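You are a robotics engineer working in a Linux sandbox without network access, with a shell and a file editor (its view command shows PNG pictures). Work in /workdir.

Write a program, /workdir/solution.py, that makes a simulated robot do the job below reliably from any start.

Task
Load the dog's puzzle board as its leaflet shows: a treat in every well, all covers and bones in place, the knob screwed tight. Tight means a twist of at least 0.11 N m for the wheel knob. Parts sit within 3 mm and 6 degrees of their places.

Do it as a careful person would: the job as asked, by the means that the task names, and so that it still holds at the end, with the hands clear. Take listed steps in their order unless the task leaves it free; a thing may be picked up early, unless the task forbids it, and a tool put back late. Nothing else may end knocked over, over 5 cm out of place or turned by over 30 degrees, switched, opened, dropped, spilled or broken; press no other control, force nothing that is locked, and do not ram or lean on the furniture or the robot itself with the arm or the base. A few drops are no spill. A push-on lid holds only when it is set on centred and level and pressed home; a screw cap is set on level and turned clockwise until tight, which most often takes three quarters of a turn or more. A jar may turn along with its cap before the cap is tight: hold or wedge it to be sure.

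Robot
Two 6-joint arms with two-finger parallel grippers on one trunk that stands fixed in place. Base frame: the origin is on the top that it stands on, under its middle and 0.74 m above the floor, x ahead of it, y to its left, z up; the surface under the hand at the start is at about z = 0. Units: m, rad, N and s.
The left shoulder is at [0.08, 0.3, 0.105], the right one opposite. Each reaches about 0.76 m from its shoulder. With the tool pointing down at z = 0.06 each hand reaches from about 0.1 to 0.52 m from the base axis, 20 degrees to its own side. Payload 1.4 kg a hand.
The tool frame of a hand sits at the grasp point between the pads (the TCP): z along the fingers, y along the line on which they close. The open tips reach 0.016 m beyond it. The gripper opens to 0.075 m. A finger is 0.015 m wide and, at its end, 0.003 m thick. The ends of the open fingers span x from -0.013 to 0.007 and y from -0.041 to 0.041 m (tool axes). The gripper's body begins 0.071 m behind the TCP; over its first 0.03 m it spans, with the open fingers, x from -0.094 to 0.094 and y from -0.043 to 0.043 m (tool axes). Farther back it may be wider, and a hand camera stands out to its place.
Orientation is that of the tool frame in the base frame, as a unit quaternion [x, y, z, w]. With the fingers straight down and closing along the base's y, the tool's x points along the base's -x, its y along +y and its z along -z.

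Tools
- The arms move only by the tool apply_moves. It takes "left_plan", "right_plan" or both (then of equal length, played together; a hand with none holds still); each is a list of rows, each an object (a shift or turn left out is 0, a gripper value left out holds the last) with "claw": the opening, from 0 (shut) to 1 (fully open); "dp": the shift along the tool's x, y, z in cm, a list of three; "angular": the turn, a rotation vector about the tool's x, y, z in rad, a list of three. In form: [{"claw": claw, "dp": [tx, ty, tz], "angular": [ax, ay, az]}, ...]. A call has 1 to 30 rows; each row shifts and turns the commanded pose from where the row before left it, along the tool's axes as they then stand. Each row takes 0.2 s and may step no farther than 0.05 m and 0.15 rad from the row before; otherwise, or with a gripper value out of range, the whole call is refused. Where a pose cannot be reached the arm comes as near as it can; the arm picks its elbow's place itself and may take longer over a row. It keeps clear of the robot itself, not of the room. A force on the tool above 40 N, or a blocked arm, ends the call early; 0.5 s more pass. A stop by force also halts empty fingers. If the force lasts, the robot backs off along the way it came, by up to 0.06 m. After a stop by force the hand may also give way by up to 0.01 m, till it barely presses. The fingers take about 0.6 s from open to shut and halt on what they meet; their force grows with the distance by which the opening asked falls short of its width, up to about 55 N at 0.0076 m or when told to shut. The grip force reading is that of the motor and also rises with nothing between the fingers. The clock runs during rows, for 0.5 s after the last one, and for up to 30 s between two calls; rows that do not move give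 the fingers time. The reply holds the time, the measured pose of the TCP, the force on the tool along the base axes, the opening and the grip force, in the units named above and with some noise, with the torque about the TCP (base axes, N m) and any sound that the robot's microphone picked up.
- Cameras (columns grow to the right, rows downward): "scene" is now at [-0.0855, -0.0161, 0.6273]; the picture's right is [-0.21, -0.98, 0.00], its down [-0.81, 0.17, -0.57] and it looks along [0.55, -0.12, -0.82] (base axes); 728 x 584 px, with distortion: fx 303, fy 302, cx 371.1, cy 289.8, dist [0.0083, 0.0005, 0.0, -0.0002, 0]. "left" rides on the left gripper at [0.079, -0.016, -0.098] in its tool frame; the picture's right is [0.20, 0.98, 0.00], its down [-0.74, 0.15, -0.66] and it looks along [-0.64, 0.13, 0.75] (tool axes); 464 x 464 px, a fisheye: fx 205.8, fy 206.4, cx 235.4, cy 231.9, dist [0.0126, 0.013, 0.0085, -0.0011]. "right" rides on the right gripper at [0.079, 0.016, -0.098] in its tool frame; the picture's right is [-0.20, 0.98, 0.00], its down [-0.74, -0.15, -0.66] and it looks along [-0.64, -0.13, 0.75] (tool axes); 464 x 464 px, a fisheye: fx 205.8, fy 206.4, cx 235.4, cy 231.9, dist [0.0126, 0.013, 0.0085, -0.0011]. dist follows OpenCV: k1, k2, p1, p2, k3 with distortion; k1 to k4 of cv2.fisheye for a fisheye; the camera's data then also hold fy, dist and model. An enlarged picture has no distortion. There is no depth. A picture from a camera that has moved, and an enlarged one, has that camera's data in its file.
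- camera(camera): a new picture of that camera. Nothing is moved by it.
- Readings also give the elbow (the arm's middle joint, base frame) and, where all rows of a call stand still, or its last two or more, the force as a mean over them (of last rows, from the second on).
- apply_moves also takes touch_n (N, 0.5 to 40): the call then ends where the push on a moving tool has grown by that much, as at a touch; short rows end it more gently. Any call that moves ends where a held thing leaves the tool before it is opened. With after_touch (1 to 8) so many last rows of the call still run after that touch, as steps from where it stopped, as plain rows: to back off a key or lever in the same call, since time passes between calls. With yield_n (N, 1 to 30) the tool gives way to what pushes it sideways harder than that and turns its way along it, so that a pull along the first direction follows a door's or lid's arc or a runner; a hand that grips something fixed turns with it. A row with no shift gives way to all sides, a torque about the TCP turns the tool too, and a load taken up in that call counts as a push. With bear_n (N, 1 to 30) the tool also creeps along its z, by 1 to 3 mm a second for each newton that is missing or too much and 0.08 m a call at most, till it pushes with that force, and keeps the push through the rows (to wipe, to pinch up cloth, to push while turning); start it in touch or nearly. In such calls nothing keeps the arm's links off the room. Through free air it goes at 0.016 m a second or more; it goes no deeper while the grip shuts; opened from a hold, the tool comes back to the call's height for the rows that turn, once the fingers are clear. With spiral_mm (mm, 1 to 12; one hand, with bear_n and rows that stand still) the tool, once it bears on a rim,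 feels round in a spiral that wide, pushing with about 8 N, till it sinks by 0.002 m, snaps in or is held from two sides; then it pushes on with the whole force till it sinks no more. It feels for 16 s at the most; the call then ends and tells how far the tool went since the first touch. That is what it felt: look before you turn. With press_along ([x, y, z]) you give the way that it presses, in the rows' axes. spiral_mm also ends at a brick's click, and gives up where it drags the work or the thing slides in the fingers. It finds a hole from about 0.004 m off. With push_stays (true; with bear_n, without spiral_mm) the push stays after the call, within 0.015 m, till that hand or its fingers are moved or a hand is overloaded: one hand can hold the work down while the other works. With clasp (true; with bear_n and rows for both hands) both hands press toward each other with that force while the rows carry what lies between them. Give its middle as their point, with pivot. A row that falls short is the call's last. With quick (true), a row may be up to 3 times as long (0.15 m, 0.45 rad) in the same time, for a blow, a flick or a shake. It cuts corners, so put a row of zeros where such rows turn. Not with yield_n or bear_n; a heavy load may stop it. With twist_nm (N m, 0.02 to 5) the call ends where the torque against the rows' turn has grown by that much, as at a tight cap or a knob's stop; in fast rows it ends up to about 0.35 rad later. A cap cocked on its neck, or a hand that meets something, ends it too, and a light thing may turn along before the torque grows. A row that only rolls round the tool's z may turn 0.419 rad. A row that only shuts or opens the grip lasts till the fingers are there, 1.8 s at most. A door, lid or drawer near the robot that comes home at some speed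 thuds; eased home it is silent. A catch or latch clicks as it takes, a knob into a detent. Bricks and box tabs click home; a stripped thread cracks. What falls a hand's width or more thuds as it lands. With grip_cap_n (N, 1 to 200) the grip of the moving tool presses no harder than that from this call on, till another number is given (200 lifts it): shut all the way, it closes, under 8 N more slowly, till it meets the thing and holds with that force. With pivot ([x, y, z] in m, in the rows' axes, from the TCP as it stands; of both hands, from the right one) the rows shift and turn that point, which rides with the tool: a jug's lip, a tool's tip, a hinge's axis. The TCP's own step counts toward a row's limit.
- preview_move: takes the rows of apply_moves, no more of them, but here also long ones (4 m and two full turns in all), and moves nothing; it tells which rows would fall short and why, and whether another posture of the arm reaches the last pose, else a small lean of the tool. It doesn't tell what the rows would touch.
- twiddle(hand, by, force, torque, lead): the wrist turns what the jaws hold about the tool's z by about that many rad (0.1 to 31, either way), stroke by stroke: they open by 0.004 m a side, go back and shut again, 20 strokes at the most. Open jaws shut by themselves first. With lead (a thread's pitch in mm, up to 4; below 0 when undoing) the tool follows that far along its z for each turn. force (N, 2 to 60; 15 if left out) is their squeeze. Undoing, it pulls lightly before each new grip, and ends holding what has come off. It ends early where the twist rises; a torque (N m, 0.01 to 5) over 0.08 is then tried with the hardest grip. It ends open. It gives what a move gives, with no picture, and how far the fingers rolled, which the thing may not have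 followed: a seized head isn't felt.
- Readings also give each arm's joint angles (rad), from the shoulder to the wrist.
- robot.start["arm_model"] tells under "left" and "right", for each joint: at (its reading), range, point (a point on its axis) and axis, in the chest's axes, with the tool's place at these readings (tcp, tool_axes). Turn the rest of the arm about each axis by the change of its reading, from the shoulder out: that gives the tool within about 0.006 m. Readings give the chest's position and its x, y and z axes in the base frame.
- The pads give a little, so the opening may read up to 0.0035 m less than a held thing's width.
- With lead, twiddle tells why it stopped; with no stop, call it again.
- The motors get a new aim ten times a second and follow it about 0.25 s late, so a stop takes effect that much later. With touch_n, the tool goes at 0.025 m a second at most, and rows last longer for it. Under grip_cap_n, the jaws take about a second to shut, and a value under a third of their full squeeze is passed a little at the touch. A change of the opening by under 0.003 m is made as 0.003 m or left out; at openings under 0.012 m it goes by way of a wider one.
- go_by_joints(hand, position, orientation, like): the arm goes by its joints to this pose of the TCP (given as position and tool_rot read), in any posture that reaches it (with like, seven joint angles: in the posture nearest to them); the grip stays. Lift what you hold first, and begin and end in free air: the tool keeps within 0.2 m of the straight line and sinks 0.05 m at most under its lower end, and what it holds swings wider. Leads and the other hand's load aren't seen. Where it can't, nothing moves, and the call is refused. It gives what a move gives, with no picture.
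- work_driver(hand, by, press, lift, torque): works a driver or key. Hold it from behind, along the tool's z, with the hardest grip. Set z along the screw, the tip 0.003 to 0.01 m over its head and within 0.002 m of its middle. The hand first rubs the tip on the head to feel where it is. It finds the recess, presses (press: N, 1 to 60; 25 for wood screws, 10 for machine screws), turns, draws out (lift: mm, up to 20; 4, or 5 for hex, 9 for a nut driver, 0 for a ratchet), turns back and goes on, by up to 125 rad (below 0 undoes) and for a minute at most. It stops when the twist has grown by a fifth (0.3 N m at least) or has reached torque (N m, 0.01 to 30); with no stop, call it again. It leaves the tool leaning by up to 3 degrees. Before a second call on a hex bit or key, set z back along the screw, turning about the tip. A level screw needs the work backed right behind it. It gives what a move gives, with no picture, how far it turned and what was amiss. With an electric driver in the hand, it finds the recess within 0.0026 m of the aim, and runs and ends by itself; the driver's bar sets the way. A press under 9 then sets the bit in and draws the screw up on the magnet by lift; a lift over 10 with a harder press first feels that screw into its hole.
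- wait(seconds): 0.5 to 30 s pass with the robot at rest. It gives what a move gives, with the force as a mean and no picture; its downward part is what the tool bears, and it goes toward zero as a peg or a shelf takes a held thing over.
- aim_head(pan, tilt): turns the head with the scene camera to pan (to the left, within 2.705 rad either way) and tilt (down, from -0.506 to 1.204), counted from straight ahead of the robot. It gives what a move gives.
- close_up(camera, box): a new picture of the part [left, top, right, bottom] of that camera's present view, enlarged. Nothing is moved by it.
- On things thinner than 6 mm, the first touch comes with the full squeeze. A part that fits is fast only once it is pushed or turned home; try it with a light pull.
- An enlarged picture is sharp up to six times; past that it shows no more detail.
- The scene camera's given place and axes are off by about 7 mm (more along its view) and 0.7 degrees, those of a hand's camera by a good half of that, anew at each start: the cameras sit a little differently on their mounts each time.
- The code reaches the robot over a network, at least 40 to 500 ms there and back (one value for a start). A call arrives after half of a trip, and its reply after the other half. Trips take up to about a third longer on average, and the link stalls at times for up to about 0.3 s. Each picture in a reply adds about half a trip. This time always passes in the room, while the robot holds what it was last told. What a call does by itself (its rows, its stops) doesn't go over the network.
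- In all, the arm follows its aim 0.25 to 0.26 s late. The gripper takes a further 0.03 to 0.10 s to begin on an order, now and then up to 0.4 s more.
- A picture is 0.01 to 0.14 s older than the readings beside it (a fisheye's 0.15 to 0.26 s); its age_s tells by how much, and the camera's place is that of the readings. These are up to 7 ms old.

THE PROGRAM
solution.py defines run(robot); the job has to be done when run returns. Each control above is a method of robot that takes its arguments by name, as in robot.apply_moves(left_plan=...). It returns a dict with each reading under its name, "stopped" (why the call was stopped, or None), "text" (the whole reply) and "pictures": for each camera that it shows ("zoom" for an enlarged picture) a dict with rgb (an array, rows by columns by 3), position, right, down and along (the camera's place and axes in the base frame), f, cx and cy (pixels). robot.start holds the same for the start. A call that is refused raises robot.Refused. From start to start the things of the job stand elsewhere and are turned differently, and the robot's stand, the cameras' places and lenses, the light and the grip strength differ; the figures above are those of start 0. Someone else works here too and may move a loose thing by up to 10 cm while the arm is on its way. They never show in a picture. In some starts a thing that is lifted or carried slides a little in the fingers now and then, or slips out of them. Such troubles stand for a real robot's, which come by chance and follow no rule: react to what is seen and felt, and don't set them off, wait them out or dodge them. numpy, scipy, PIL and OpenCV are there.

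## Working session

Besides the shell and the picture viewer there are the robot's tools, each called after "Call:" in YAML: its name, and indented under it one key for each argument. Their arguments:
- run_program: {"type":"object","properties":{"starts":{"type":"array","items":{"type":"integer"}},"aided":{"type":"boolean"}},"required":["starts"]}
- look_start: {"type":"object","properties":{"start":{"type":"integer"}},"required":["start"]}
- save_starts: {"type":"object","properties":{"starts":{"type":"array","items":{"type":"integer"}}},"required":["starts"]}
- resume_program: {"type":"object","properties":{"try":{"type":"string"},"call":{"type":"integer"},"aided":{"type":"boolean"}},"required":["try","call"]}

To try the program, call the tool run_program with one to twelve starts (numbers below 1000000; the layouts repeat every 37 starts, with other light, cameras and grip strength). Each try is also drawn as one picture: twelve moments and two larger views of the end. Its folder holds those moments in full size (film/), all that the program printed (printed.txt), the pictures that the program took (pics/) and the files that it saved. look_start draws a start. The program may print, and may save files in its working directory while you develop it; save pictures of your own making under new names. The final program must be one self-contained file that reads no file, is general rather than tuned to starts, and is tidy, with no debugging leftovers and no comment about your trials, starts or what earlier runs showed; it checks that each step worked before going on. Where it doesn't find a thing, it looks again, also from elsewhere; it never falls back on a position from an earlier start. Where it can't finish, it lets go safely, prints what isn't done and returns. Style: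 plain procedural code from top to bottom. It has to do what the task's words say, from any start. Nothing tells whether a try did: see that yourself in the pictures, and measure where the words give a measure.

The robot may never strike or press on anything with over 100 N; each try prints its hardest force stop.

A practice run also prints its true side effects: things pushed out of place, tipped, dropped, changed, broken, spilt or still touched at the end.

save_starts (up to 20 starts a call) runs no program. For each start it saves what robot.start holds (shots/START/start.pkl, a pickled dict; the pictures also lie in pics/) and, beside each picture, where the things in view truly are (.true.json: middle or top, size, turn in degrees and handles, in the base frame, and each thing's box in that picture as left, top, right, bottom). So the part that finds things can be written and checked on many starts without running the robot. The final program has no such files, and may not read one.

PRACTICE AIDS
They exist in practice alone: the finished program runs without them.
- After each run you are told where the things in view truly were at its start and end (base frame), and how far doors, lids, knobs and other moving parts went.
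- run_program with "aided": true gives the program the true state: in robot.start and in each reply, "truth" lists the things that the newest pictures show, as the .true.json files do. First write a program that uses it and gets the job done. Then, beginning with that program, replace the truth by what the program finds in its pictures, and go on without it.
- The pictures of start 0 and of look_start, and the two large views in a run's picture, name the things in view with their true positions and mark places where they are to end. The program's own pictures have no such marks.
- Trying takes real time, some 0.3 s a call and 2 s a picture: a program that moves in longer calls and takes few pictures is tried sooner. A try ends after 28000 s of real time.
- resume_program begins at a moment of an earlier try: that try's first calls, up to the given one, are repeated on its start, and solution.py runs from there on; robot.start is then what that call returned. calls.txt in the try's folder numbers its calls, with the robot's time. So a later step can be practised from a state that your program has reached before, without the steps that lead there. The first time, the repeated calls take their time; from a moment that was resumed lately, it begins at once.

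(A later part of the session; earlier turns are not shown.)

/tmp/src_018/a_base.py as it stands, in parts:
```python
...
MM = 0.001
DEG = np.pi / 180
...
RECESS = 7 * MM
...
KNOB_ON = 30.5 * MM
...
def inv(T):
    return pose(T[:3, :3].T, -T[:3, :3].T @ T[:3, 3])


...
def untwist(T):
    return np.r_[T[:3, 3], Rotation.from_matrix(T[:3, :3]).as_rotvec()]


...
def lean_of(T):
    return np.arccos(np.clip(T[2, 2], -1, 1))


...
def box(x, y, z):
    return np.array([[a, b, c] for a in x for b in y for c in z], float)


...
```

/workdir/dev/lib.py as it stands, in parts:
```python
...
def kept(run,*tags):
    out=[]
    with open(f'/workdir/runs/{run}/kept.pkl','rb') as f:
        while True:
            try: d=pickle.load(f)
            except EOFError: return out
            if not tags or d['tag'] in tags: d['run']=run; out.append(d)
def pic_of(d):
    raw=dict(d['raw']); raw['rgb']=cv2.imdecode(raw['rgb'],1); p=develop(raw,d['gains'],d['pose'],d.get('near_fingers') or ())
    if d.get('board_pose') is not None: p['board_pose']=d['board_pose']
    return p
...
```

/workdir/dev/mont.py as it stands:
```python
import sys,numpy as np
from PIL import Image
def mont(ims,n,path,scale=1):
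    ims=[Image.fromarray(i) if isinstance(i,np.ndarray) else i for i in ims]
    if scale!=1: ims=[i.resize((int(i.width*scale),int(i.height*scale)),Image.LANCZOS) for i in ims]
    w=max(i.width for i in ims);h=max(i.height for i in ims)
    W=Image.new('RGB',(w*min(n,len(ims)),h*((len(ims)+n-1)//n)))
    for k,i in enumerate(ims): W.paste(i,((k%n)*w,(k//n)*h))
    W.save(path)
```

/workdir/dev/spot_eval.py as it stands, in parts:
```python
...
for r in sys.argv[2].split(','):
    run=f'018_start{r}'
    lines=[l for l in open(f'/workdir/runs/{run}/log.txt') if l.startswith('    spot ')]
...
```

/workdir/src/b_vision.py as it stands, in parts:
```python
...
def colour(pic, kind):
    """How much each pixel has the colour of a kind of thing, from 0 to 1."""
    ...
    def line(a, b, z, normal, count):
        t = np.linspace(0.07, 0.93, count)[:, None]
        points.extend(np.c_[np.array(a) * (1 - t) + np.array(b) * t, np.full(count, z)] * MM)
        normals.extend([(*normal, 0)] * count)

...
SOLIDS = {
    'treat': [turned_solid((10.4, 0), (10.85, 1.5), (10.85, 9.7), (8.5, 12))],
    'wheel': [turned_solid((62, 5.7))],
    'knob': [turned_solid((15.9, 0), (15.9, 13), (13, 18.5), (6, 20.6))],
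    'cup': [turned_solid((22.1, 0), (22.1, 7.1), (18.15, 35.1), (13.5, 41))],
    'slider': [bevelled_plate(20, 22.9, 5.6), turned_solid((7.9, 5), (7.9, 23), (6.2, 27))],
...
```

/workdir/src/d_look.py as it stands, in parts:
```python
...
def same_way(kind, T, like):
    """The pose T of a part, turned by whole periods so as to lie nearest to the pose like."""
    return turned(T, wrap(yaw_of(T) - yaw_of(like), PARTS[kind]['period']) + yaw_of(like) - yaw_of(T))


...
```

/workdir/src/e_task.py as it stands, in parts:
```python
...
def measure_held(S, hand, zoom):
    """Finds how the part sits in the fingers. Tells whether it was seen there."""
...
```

View /workdir/pics/show.png

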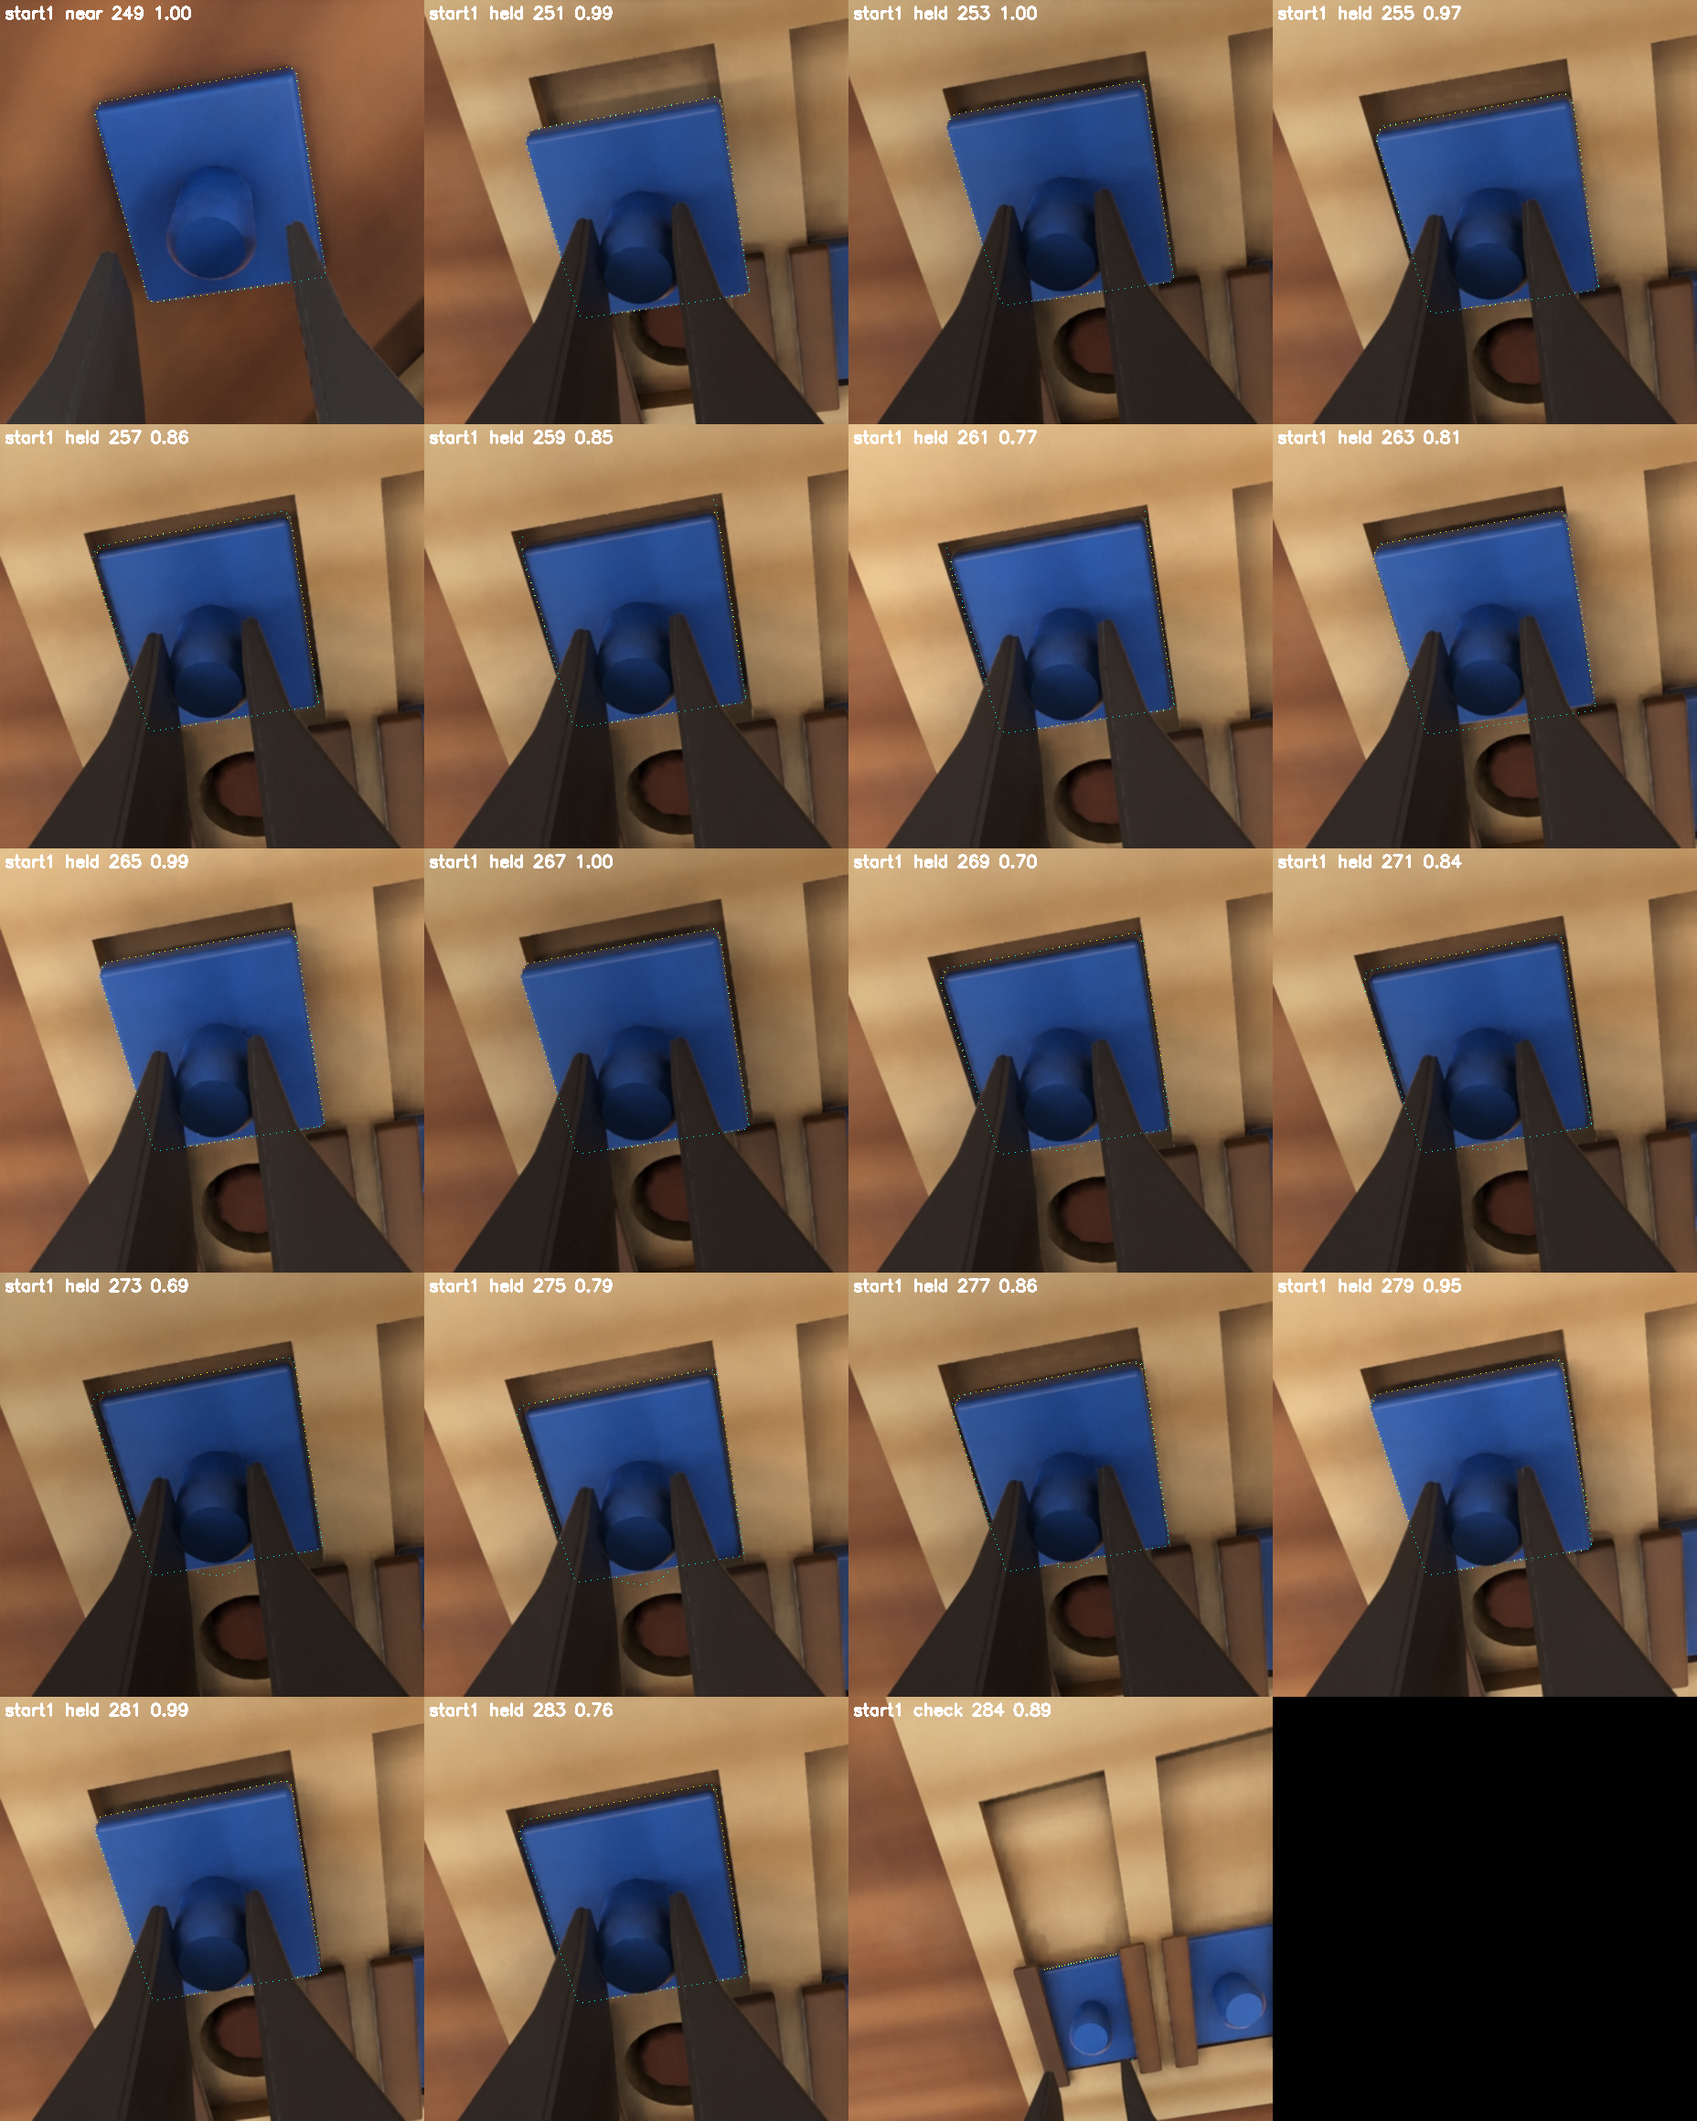

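```bash
cd /workdir/dev; cat > slider_eval.py <<'E'
from lib import *
import lib
FULL=SOLIDS['slider']; old_outline=outline_colour
def variant(v,inset=0.6,z=5.3):
    SOLIDS['slider']=FULL; lib.outline_colour=old_outline
    if v:
        SOLIDS['slider']=[box((inset-20,20-inset),(inset-22.9,22.9-inset),[z])*MM,FULL[1]]
        def oc(pic,kind):
            b=pic['soft'][...,2]-pic['soft'][...,0]
            return np.clip(b/np.percentile(b[colour(pic,kind)>0.5],70),0,1)
        lib.outline_colour=oc
rows=[]
for r in (1,2,3,5,7,8,11,12,13):
    last=None
    for d in kept(f'018_start{r}','held','near'):
        if d['kind']!='slider': continue
        if d['tag']=='near': last=None; continue
        h=(inv(d['board_pose'])@d['T'])[2,3]
        if h>1.5*MM and d['fit']>0.9: last=inv(d['T'])@d['tool']
        if last is None: continue
        p=pic_of(d); out=[]
        for v in (0,1):
            variant(v,*[float(x) for x in sys.argv[1:3]])
            S=dict(held=dict(kind='slider',grip=last,pose=d['prior'])); lib.tool_now=lambda S,h: d['tool']
            got={}; lib.keep=lambda S,tag,pic,**m: got.update(m)
            measure_held(S,d['hand'],p)
            m=untwist(inv(d['board_pose'])@same_way('slider',got['T'],d['board_pose']))/np.repeat([MM,DEG],3)
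            k=untwist(inv(d['board_pose'])@same_way('slider',d['tool']@inv(last),d['board_pose']))/np.repeat([MM,DEG],3)
            out.append(np.r_[got['fit'],m-k])
        rows.append(np.r_[k[2]+7,out[0],out[1]])
        if k[2]<0.5 and len(sys.argv)>3: print(r,d['n'],'rigid z',round(k[2]+7,1),k[3:5].round(1),out[0].round(1),out[1].round(1))
rows=np.array(rows)
for name,m in (('hover',rows[:,0]>7.5),('down',rows[:,0]<=7.5)):
    print(name,m.sum(),'mean',rows[m,1:].mean(0),'\n   std',rows[m,1:].std(0))
E
python slider_eval.py 0.6 5.3 v
```

```text
1 230 rigid z 6.9 [0.9 0. ] [ 0.9  0.8  0.1  0.8  1.  -0.6  1. ] [ 0.8  0.3 -3.7  3.8  2.6 -0.4  1.1]
1 232 rigid z 6.5 [1.4 0.7] [ 0.8  1.2  0.1  0.8  1.1 -0.7  1.6] [ 0.8  0.7 -4.1  4.1  1.2 -0.4  1. ]
1 234 rigid z 6.3 [1.1 0.6] [ 0.8  1.2  0.2  0.8  1.2 -0.6  1.5] [ 0.8  0.6 -3.9  4.5  2.5 -0.4  1. ]
1 242 rigid z 7.2 [-1.5  3.2] [ 0.9  1.1  0.8  0.7  1.7 -0.6 -1.5] [ 0.9  0.6 -2.5  4.   4.9 -0.6 -1.6]
1 244 rigid z 0.5 [-2.   3.4] [ 0.7  0.8  1.5 -0.   1.  -0.2 -0.1] [ 0.8  0.9 -0.   0.9 -0.5 -0.6 -0.2]
1 255 rigid z 4.9 [0.4 0.3] [ 1.   0.2 -0.  -0.2 -0.2 -0.   0.1] [ 0.8 -0.4 -0.3  0.1  0.4 -0.3 -0.1]
1 257 rigid z 1.2 [0.8 0.3] [ 0.8  0.1 -0.3  0.1 -1.7 -0.1  0.1] [ 1.   0.2 -0.1 -0.8  0.2 -0.1  0. ]
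1 259 rigid z 1.3 [0.7 0.6] [ 0.7  0.3 -0.2  0.1 -1.9 -0.2  0.2] [ 1.   0.4 -0.  -0.8  0.2 -0.1  0.3]
1 261 rigid z 1.1 [0.6 0.5] [ 0.5  0.2 -2.2  4.1 -5.4 -0.   0.2] [ 1.   0.4 -0.9  1.1 -0.9 -0.3  0.1]
1 269 rigid z 1.3 [0.2 0.2] [ 0.7 -0.3 -1.5  3.  -3.7 -0.1 -0. ] [ 1.   0.3 -0.7  0.9 -0.4 -0.2 -0. ]
1 271 rigid z 1.3 [0.9 0.3] [ 0.8  0.2 -2.   3.5 -4.4 -0.2  0.2] [ 1.   0.4 -0.9  0.8 -1.  -0.3  0.1]
1 273 rigid z 1.1 [0.6 0.4] [ 0.7  0.3 -0.2  0.1 -1.8 -0.1  0.3] [ 1.   0.6 -0.8  0.7 -0.8 -0.3  0.3]
1 275 rigid z 1.0 [1.2 0.5] [ 0.8  0.5 -0.1 -0.2 -1.2  0.   0.6] [ 1.   0.6 -1.1  0.9 -1.1 -0.4  0.4]
1 277 rigid z 4.4 [1.  0.4] [ 0.9  0.4 -1.1  0.4 -2.1 -0.   0.4] [ 0.9 -0.2 -2.9  3.4 -3.6 -0.2  0.3]
1 283 rigid z 1.3 [-0.4 -0.3] [ 0.7  0.   0.4 -0.2 -0.1  0.1  0. ] [ 1.   0.3 -0.6  0.8 -0.  -0.3 -0.1]
2 233 rigid z 1.9 [ 0.3 -0.1] [ 0.8  0.1  0.4  1.9 -0.4 -0.  -0.1] [ 0.7 -0.5  1.1  1.6 -0.2 -0.1 -0.1]
2 235 rigid z 1.0 [-0.9  0.6] [ 1.   0.2  0.2  0.6  0.  -0.2 -0.2] [ 0.9 -0.3  1.3  1.2  0.7 -0.2 -0.4]
2 237 rigid z 1.0 [-1.1  0.6] [ 0.8  0.2  0.2  0.5  0.5 -0.1 -0.3] [ 0.9 -0.3  1.4  1.3  0.9 -0.2 -0.3]
2 239 rigid z 0.9 [-0.5  0.6] [ 0.8  0.4  1.8  4.3  1.3 -0.2 -0.2] [ 0.8 -0.3  1.2  1.4  0.4 -0.2 -0.3]
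2 241 rigid z 5.2 [-0.3  0.5] [ 1.   0.3  0.5  0.6  0.5 -0.3 -0.2] [ 0.8 -0.2  2.1  3.6  0.  -0.2 -0.1]
2 245 rigid z 1.7 [-0.2  0.3] [ 0.9  0.1  0.7  1.9  1.8 -0.  -0. ] [ 0.9 -0.6  0.7  1.1 -0.6  0.1 -0.2]
2 247 rigid z 1.3 [-0.5  0.1] [ 0.8 -0.  -0.2  0.2 -0.2 -0.  -0.1] [ 0.8 -0.5  1.   1.1  0.1 -0.  -0.1]
2 249 rigid z 1.3 [-0.7  0.1] [ 0.8  0.1  0.5  1.3  1.  -0.2 -0.1] [ 0.7 -0.5  1.   0.9  0.3 -0.1 -0.1]
2 251 rigid z 1.1 [-0.5 -0.1] [ 0.9  0.   0.   0.5  0.7 -0.  -0. ] [ 0.9  0.3  1.2  0.8  1.3 -0.2  0. ]
2 266 rigid z 1.5 [-0.3 -0.1] [ 1.   0.  -0.   0.1 -0.4 -0.2 -0. ] [ 1.   0.2 -0.7  1.6  0.3  0.2  0.1]
3 255 rigid z 1.1 [ 0.1 -0.4] [ 0.7 -0.3  0.4 -0.2 -0.   0.2 -0.1] [ 0.8 -0.7 -3.9  3.7  0.4 -0.  -0.1]
3 270 rigid z 0.7 [ 0.4 -0.8] [ 0.9 -0.1 -0.1  0.1 -0.2  0.1  0.2] [0.8 0.2 1.  0.4 0.3 0.3 0.2]
5 255 rigid z 1.6 [0.4 0.6] [ 0.9  0.3  0.4 -0.3  0.  -0.1 -0. ] [ 1.   0.2 -0.8  0.8 -0.6 -0.3 -0. ]
5 270 rigid z 1.1 [0.  0.1] [ 0.7  0.  -1.7  3.2 -3.3 -0.1 -0.1] [ 0.8 -0.  -0.5  0.4 -0.3  0.2  0.3]
7 243 rigid z 1.7 [0.7 0.4] [ 0.7  0.4 -0.7  1.4 -1.   0.   0.1] [ 0.9  0.  -0.3 -0.3 -0.   0.2  0.4]
7 245 rigid z 1.4 [0.7 0.5] [ 0.8  0.3  0.3 -0.2  0.4  0.1  0.5] [ 0.9  0.1 -0.3 -0.2 -0.3 -0.   0.4]
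7 247 rigid z 1.3 [0.6 0.4] [ 0.8  0.3  0.3 -0.1  0.2  0.3  0.6] [ 0.9  0.1 -0.3 -0.1  0.   0.1  0.5]
7 249 rigid z 1.3 [0.8 0.7] [ 0.7  0.4  0.3 -0.1  0.1  0.3  0.7] [ 0.9  0.3 -0.8  0.2 -1.1  0.   0.6]
7 255 rigid z 2.3 [-0.3  0.1] [ 0.8  0.1 -0.3  1.5 -1.1  0.3  0.3] [ 1.  -0.  -0.5  0.7 -0.  -0.3 -0.1]
7 257 rigid z 1.9 [0.3 0.4] [ 0.8 -0.2 -2.   3.8 -3.4 -0.1 -0.2] [ 1.   0.  -0.5  0.8 -0.  -0.4 -0.2]
7 259 rigid z 1.6 [0.4 0.1] [ 0.8  0.  -0.7  1.8 -1.6  0.2  0.3] [ 1.  -0.2 -0.6  0.3 -1.3  0.1  0.4]
7 261 rigid z 1.5 [0.7 0.3] [ 0.7 -0.1  0.6 -0.1  0.3  0.  -0.2] [ 1.   0.1 -0.6  0.7 -0.3 -0.4 -0.2]
7 263 rigid z 6.3 [0.6 0.3] [ 0.8 -0.1 -0.6  1.2 -0.6 -0.2  0. ] [ 0.8 -0.7 -3.9  2.9 -1.1  0.  -0.2]
7 269 rigid z 2.0 [ 0.3 -0.2] [ 0.8  0.1 -0.7  1.6 -1.6  0.2  0.4] [ 1.   0.1 -0.8  0.8 -0.5 -0.3 -0. ]
7 271 rigid z 1.7 [1.3 0.8] [ 0.7  0.1 -3.8  5.4 -6.  -0.2  0.1] [ 0.9  0.3 -0.7  0.7 -0.3 -0.3  0.1]
7 273 rigid z 1.4 [0.8 0.7] [ 0.7  0.4 -1.3  2.3 -2.2  0.   0.3] [ 0.9  0.4 -0.7  0.7 -0.5 -0.4  0.1]
7 275 rigid z 1.5 [1.1 0.9] [ 0.8  0.5  0.5 -0.2  0.5 -0.   0.4] [ 0.7 -0.3 -0.6  0.6 -0.3 -0.3  0.2]
7 290 rigid z 5.8 [0.2 1.3] [ 0.8  1.5 -0.1  1.6  1.2 -2.4  0.5] [ 0.7  0.7 -0.   0.   0.8 -0.5  1.1]
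7 292 rigid z -0.6 [0.4 0.7] [ 0.7  1.1 -0.   1.7 -0.7  0.4  1.6] [ 0.8 -0.2 -1.   3.1 -0.7 -0.4  1.4]
8 275 rigid z 1.0 [0.2 0.2] [ 0.7 -0.1  0.4 -0.5 -0.6 -0.1  0. ] [ 0.9  0.  -0.1 -0.3  0.2  0.3  0.2]
8 286 rigid z 1.4 [-0.3  0.1] [ 0.7 -0.5 -3.8  3.5  4.7  0.8 -0.7] [ 0.9  0.1 -0.2  0.3 -0.1  0.   0.1]
8 288 rigid z 1.5 [0.5 0.3] [ 0.8  0.3 -3.1  3.2  3.3  0.6  0.2] [ 0.9 -0.3  0.3 -0.8  0.3  0.1  0.4]
8 290 rigid z 1.4 [0.3 0.4] [ 0.7  0.6 -0.5  1.6 -1.5 -0.4 -0.3] [ 0.9  0.2 -0.4  0.2 -0.6 -0.3  0.1]
8 292 rigid z 1.2 [0.8 0.2] [ 0.7 -0.3  0.4 -0.1  0.6  0.1  0.2] [ 1.   0.3 -0.5  0.5 -0.6 -0.3  0.2]
8 294 rigid z 4.0 [0.6 0.2] [ 0.9 -0.3 -0.5  1.  -0.9 -0.2  0. ] [ 0.7 -0.1 -1.6  3.4  0.3  0.   0.2]
8 296 rigid z 6.0 [-1.8 -0.5] [ 1.  -0.   0.1 -0.1 -0.1 -0.   0.1] [ 0.9 -0.1 -2.6  3.4  3.5  0.6  0.4]
8 298 rigid z 6.5 [-2.5 -0.3] [ 1.  -0.   0.1 -0.2 -0.1 -0.1  0.1] [ 0.9 -0.1 -2.5  3.4  3.6  0.6  0.3]
8 302 rigid z 1.2 [-2.7 -0.2] [ 0.9 -0.5 -0.8  2.   5.9  1.1 -0. ] [ 0.8  0.2  0.4  0.4  0.3  0.  -0.1]
11 260 rigid z 1.2 [0.2 0.2] [ 1.   0.3  0.4 -0.5 -0.1  0.   0.1] [ 0.9  0.3 -0.9  0.8 -0.3 -0.3 -0.1]
11 271 rigid z 0.5 [ 0.2 -0.1] [ 0.9  0.9  0.4  0.2  0.1 -0.1 -0.5] [ 0.9 -0.7 -0.6  1.4  0.1 -0.8 -0.8]
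12 238 rigid z 1.2 [ 0.5 -0.2] [ 0.7  0.   0.1  0.2 -0.3  0.  -0.1] [ 0.7 -0.2  0.9  2.1  8.8 -0.   0.1]
12 259 rigid z 5.0 [0.3 0.5] [ 0.9 -1.4  0.3  0.1 -0.3  0.8 -1.2] [ 0.7 -1.8 -3.7  2.5 -0.9  0.6 -0.9]
12 261 rigid z -0.7 [0.5 0.7] [ 0.7  0.2  0.5  0.6 -0.7  0.2  0.6] [ 0.8  0.2 -0.5  1.  -1.1 -0.1  0.4]
12 263 rigid z -0.6 [1.4 0.9] [ 0.7  0.5  0.1  1.  -0.8 -0.2  0.5] [ 1.   0.6 -1.3  2.4 -1.  -0.5  0.4]
12 265 rigid z -0.7 [0.5 0.6] [ 0.8  0.2  0.4  0.8 -0.7  0.1  0.6] [ 0.8  0.1 -0.4  1.2 -0.8 -0.2  0.4]
13 220 rigid z 1.2 [-0.2  0.4] [ 0.8  0.4 -0.5 -0.2 -0.6 -0.1 -0.4] [ 0.9  0.6  0.8  0.7  0.6 -0.3 -0.2]
13 235 rigid z 2.9 [ 0.1 -0.1] [ 0.8  0.2  0.4  1.2  0.7  0.2 -0. ] [ 0.8  0.2  1.5  2.9 -0.   0.   0.3]
13 237 rigid z 0.8 [ 0.2 -1.1] [ 0.9 -0.1  0.3  1.8 -0.6  0.3  0.3] [ 0.9 -0.6  0.8  1.1  0.7  0.4  0.2]
13 239 rigid z 0.6 [-0.1 -1.4] [ 1.  -0.7 -0.4  0.2 -0.2  0.2  0.7] [ 1.  -0.8  0.7  1.2  0.3  0.5  0.5]
hover 75 mean [ 0.98  0.04 -0.01  0.04  0.01 -0.04  0.04  0.83 -0.34 -2.03  2.71  0.22 -0.1   0.06] 
   std [0.03 0.23 0.09 0.23 0.24 0.18 0.19 0.06 0.49 2.69 0.88 1.39 0.26 0.24]
down 64 mean [ 0.81  0.21 -0.24  1.03 -0.35 -0.04  0.14  0.88  0.02 -0.59  1.3   0.23 -0.12  0.13] 
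   std [0.1  0.46 1.04 1.34 1.9  0.42 0.5  0.09 0.46 1.44 1.31 1.64 0.29 0.46]
```

```bash
cd /workdir/dev; cat > rigid_eval.py <<'E'
from lib import *
import lib
for kind,zt,hov in (('knob',KNOB_ON,35*MM),('cup',-RECESS,1.5*MM),('bone',-RECESS,1.5*MM),('wheel',0,35*MM)):
  print(kind)
  for r in (0,1,2,3,5,7,8,9,11,12,13):
    last=None; line=[]
    for d in kept(f'018_start{r}','held','near'):
        if d['kind']!=kind: continue
        if d['tag']=='near': last=None; line.append('|'); continue
        h=(inv(d['board_pose'])@d['T'])[2,3]
        if h>hov and d['fit']>0.5: last=inv(d['T'])@d['tool']; continue
        if last is None: continue
        p=pic_of(d)
        S=dict(held=dict(kind=kind,grip=last,pose=d['prior'])); lib.tool_now=lambda S,h: d['tool']
        got={}; lib.keep=lambda S,tag,pic,**m: got.update(m)
        measure_held(S,d['hand'],p)
        m=inv(d['board_pose'])@got['T']; k=inv(d['board_pose'])@d['tool']@inv(last)
        line.append(f"{(k[2,3]-zt)/MM:.1f}/{(m[2,3]-zt)/MM:.1f}({lean_of(inv(k)@m)/DEG:.0f}°,{got['fit']:.1f})")
    print(' ',r,*line)
E
python rigid_eval.py
```

```text
knob
  0 | -0.1/0.0(0°,0.9)
  1 | 0.0/0.1(1°,0.9)
  2 | 0.3/0.2(0°,0.9)
  3 | 0.0/-0.1(0°,0.9)
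  5 | 0.0/0.1(1°,0.9)
  7 | 0.1/0.2(1°,0.9)
  8 | -0.0/0.2(0°,0.8)
  9 | -0.1/0.1(1°,0.9)
  11 | 0.0/0.1(0°,0.9)
  12 | | 0.2/0.3(1°,0.9)
  13 | -0.1/-0.1(0°,0.9)
cup
  0 | 1.6/1.6(0°,0.8) |
  1 | 0.6/0.7(1°,0.8) | 7.7/7.7(1°,0.9) 2.0/2.0(0°,1.0)
  2 | 8.4/8.3(0°,0.7) 0.4/0.4(0°,0.8) | 1.3/1.3(1°,0.7)
  3 | -0.0/0.4(0°,0.9) | 3.4/3.7(0°,0.9) 0.6/0.7(0°,0.9)
  5 | 0.6/1.0(0°,0.9) | 0.2/1.0(0°,0.9) -0.1/0.6(1°,0.9) -0.1/0.7(1°,0.9) -0.3/0.7(1°,0.9) 10.1/10.7(1°,0.8) 0.3/1.1(1°,0.8)
  7 | 2.0/1.8(0°,0.8) | 7.8/7.7(0°,0.9) 5.9/6.2(4°,0.9) 2.2/2.3(0°,0.7)
  8 | 1.4/1.5(2°,0.7) | 0.3/0.5(1°,0.9) 0.3/0.6(0°,0.9) 1.2/1.6(1°,0.9) 0.2/0.6(0°,0.9) 10.9/11.0(1°,0.8) 10.8/11.4(1°,0.7) 0.3/1.1(1°,0.8)
  9 | 6.1/7.6(1°,0.6) -0.7/-0.5(1°,0.5) | | | | | | | | | | | |
  11 | 0.5/0.9(0°,0.8) | 0.6/0.8(0°,0.8)
  12 | 8.3/8.4(0°,0.9) 0.8/0.7(0°,0.9) | 1.1/1.6(0°,0.9)
  13 | 0.9/1.0(1°,0.9) | 0.3/0.3(0°,1.0)
bone
  0
  1 | 1.3/1.4(0°,0.9) | | | | | | | | | | | |
  2 | 1.8/1.9(1°,0.9) | 1.5/1.7(0°,0.5)
  3 | 1.2/1.4(0°,0.7) | | 2.6/2.6(0°,0.8) 1.3/1.3(1°,0.7)
  5 | 0.3/0.4(0°,0.9) | 1.1/1.1(0°,1.0)
  7 | 0.9/0.9(0°,1.0) | 2.2/2.2(0°,0.6)
  8 | 0.8/0.8(0°,1.0) | 1.0/1.0(0°,0.7)
  9
  11 | 0.5/0.5(0°,1.0) | 1.0/0.9(0°,1.0)
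  12 | 8.5/8.4(0°,1.0) 1.5/1.6(0°,1.0) | 1.7/1.7(0°,1.0)
  13 | | 1.4/1.3(3°,0.8)
wheel
  0 | 8.7/8.6(0°,1.0) 1.2/1.2(1°,1.0)
  1 | 15.6/15.6(0°,1.0) 0.3/0.4(1°,1.0)
  2 | -0.4/0.2(0°,1.0)
  3 | 0.5/0.5(0°,1.0)
  5 | | 19.3/19.3(0°,0.9) 0.3/0.4(1°,1.0)
  7 | | 19.3/19.4(1°,1.0) -0.8/0.0(1°,1.0)
  8 | 0.4/0.5(0°,1.0)
  9 | -0.3/0.4(0°,1.0) -0.1/0.6(0°,1.0) 1.4/2.1(1°,0.9) -0.3/0.5(1°,0.9) | 0.2/0.2(0°,1.0)
  11 | 1.8/1.7(0°,1.0)
  12 | | 0.3/0.4(0°,1.0)
  13 | 0.1/0.1(0°,1.0)
```

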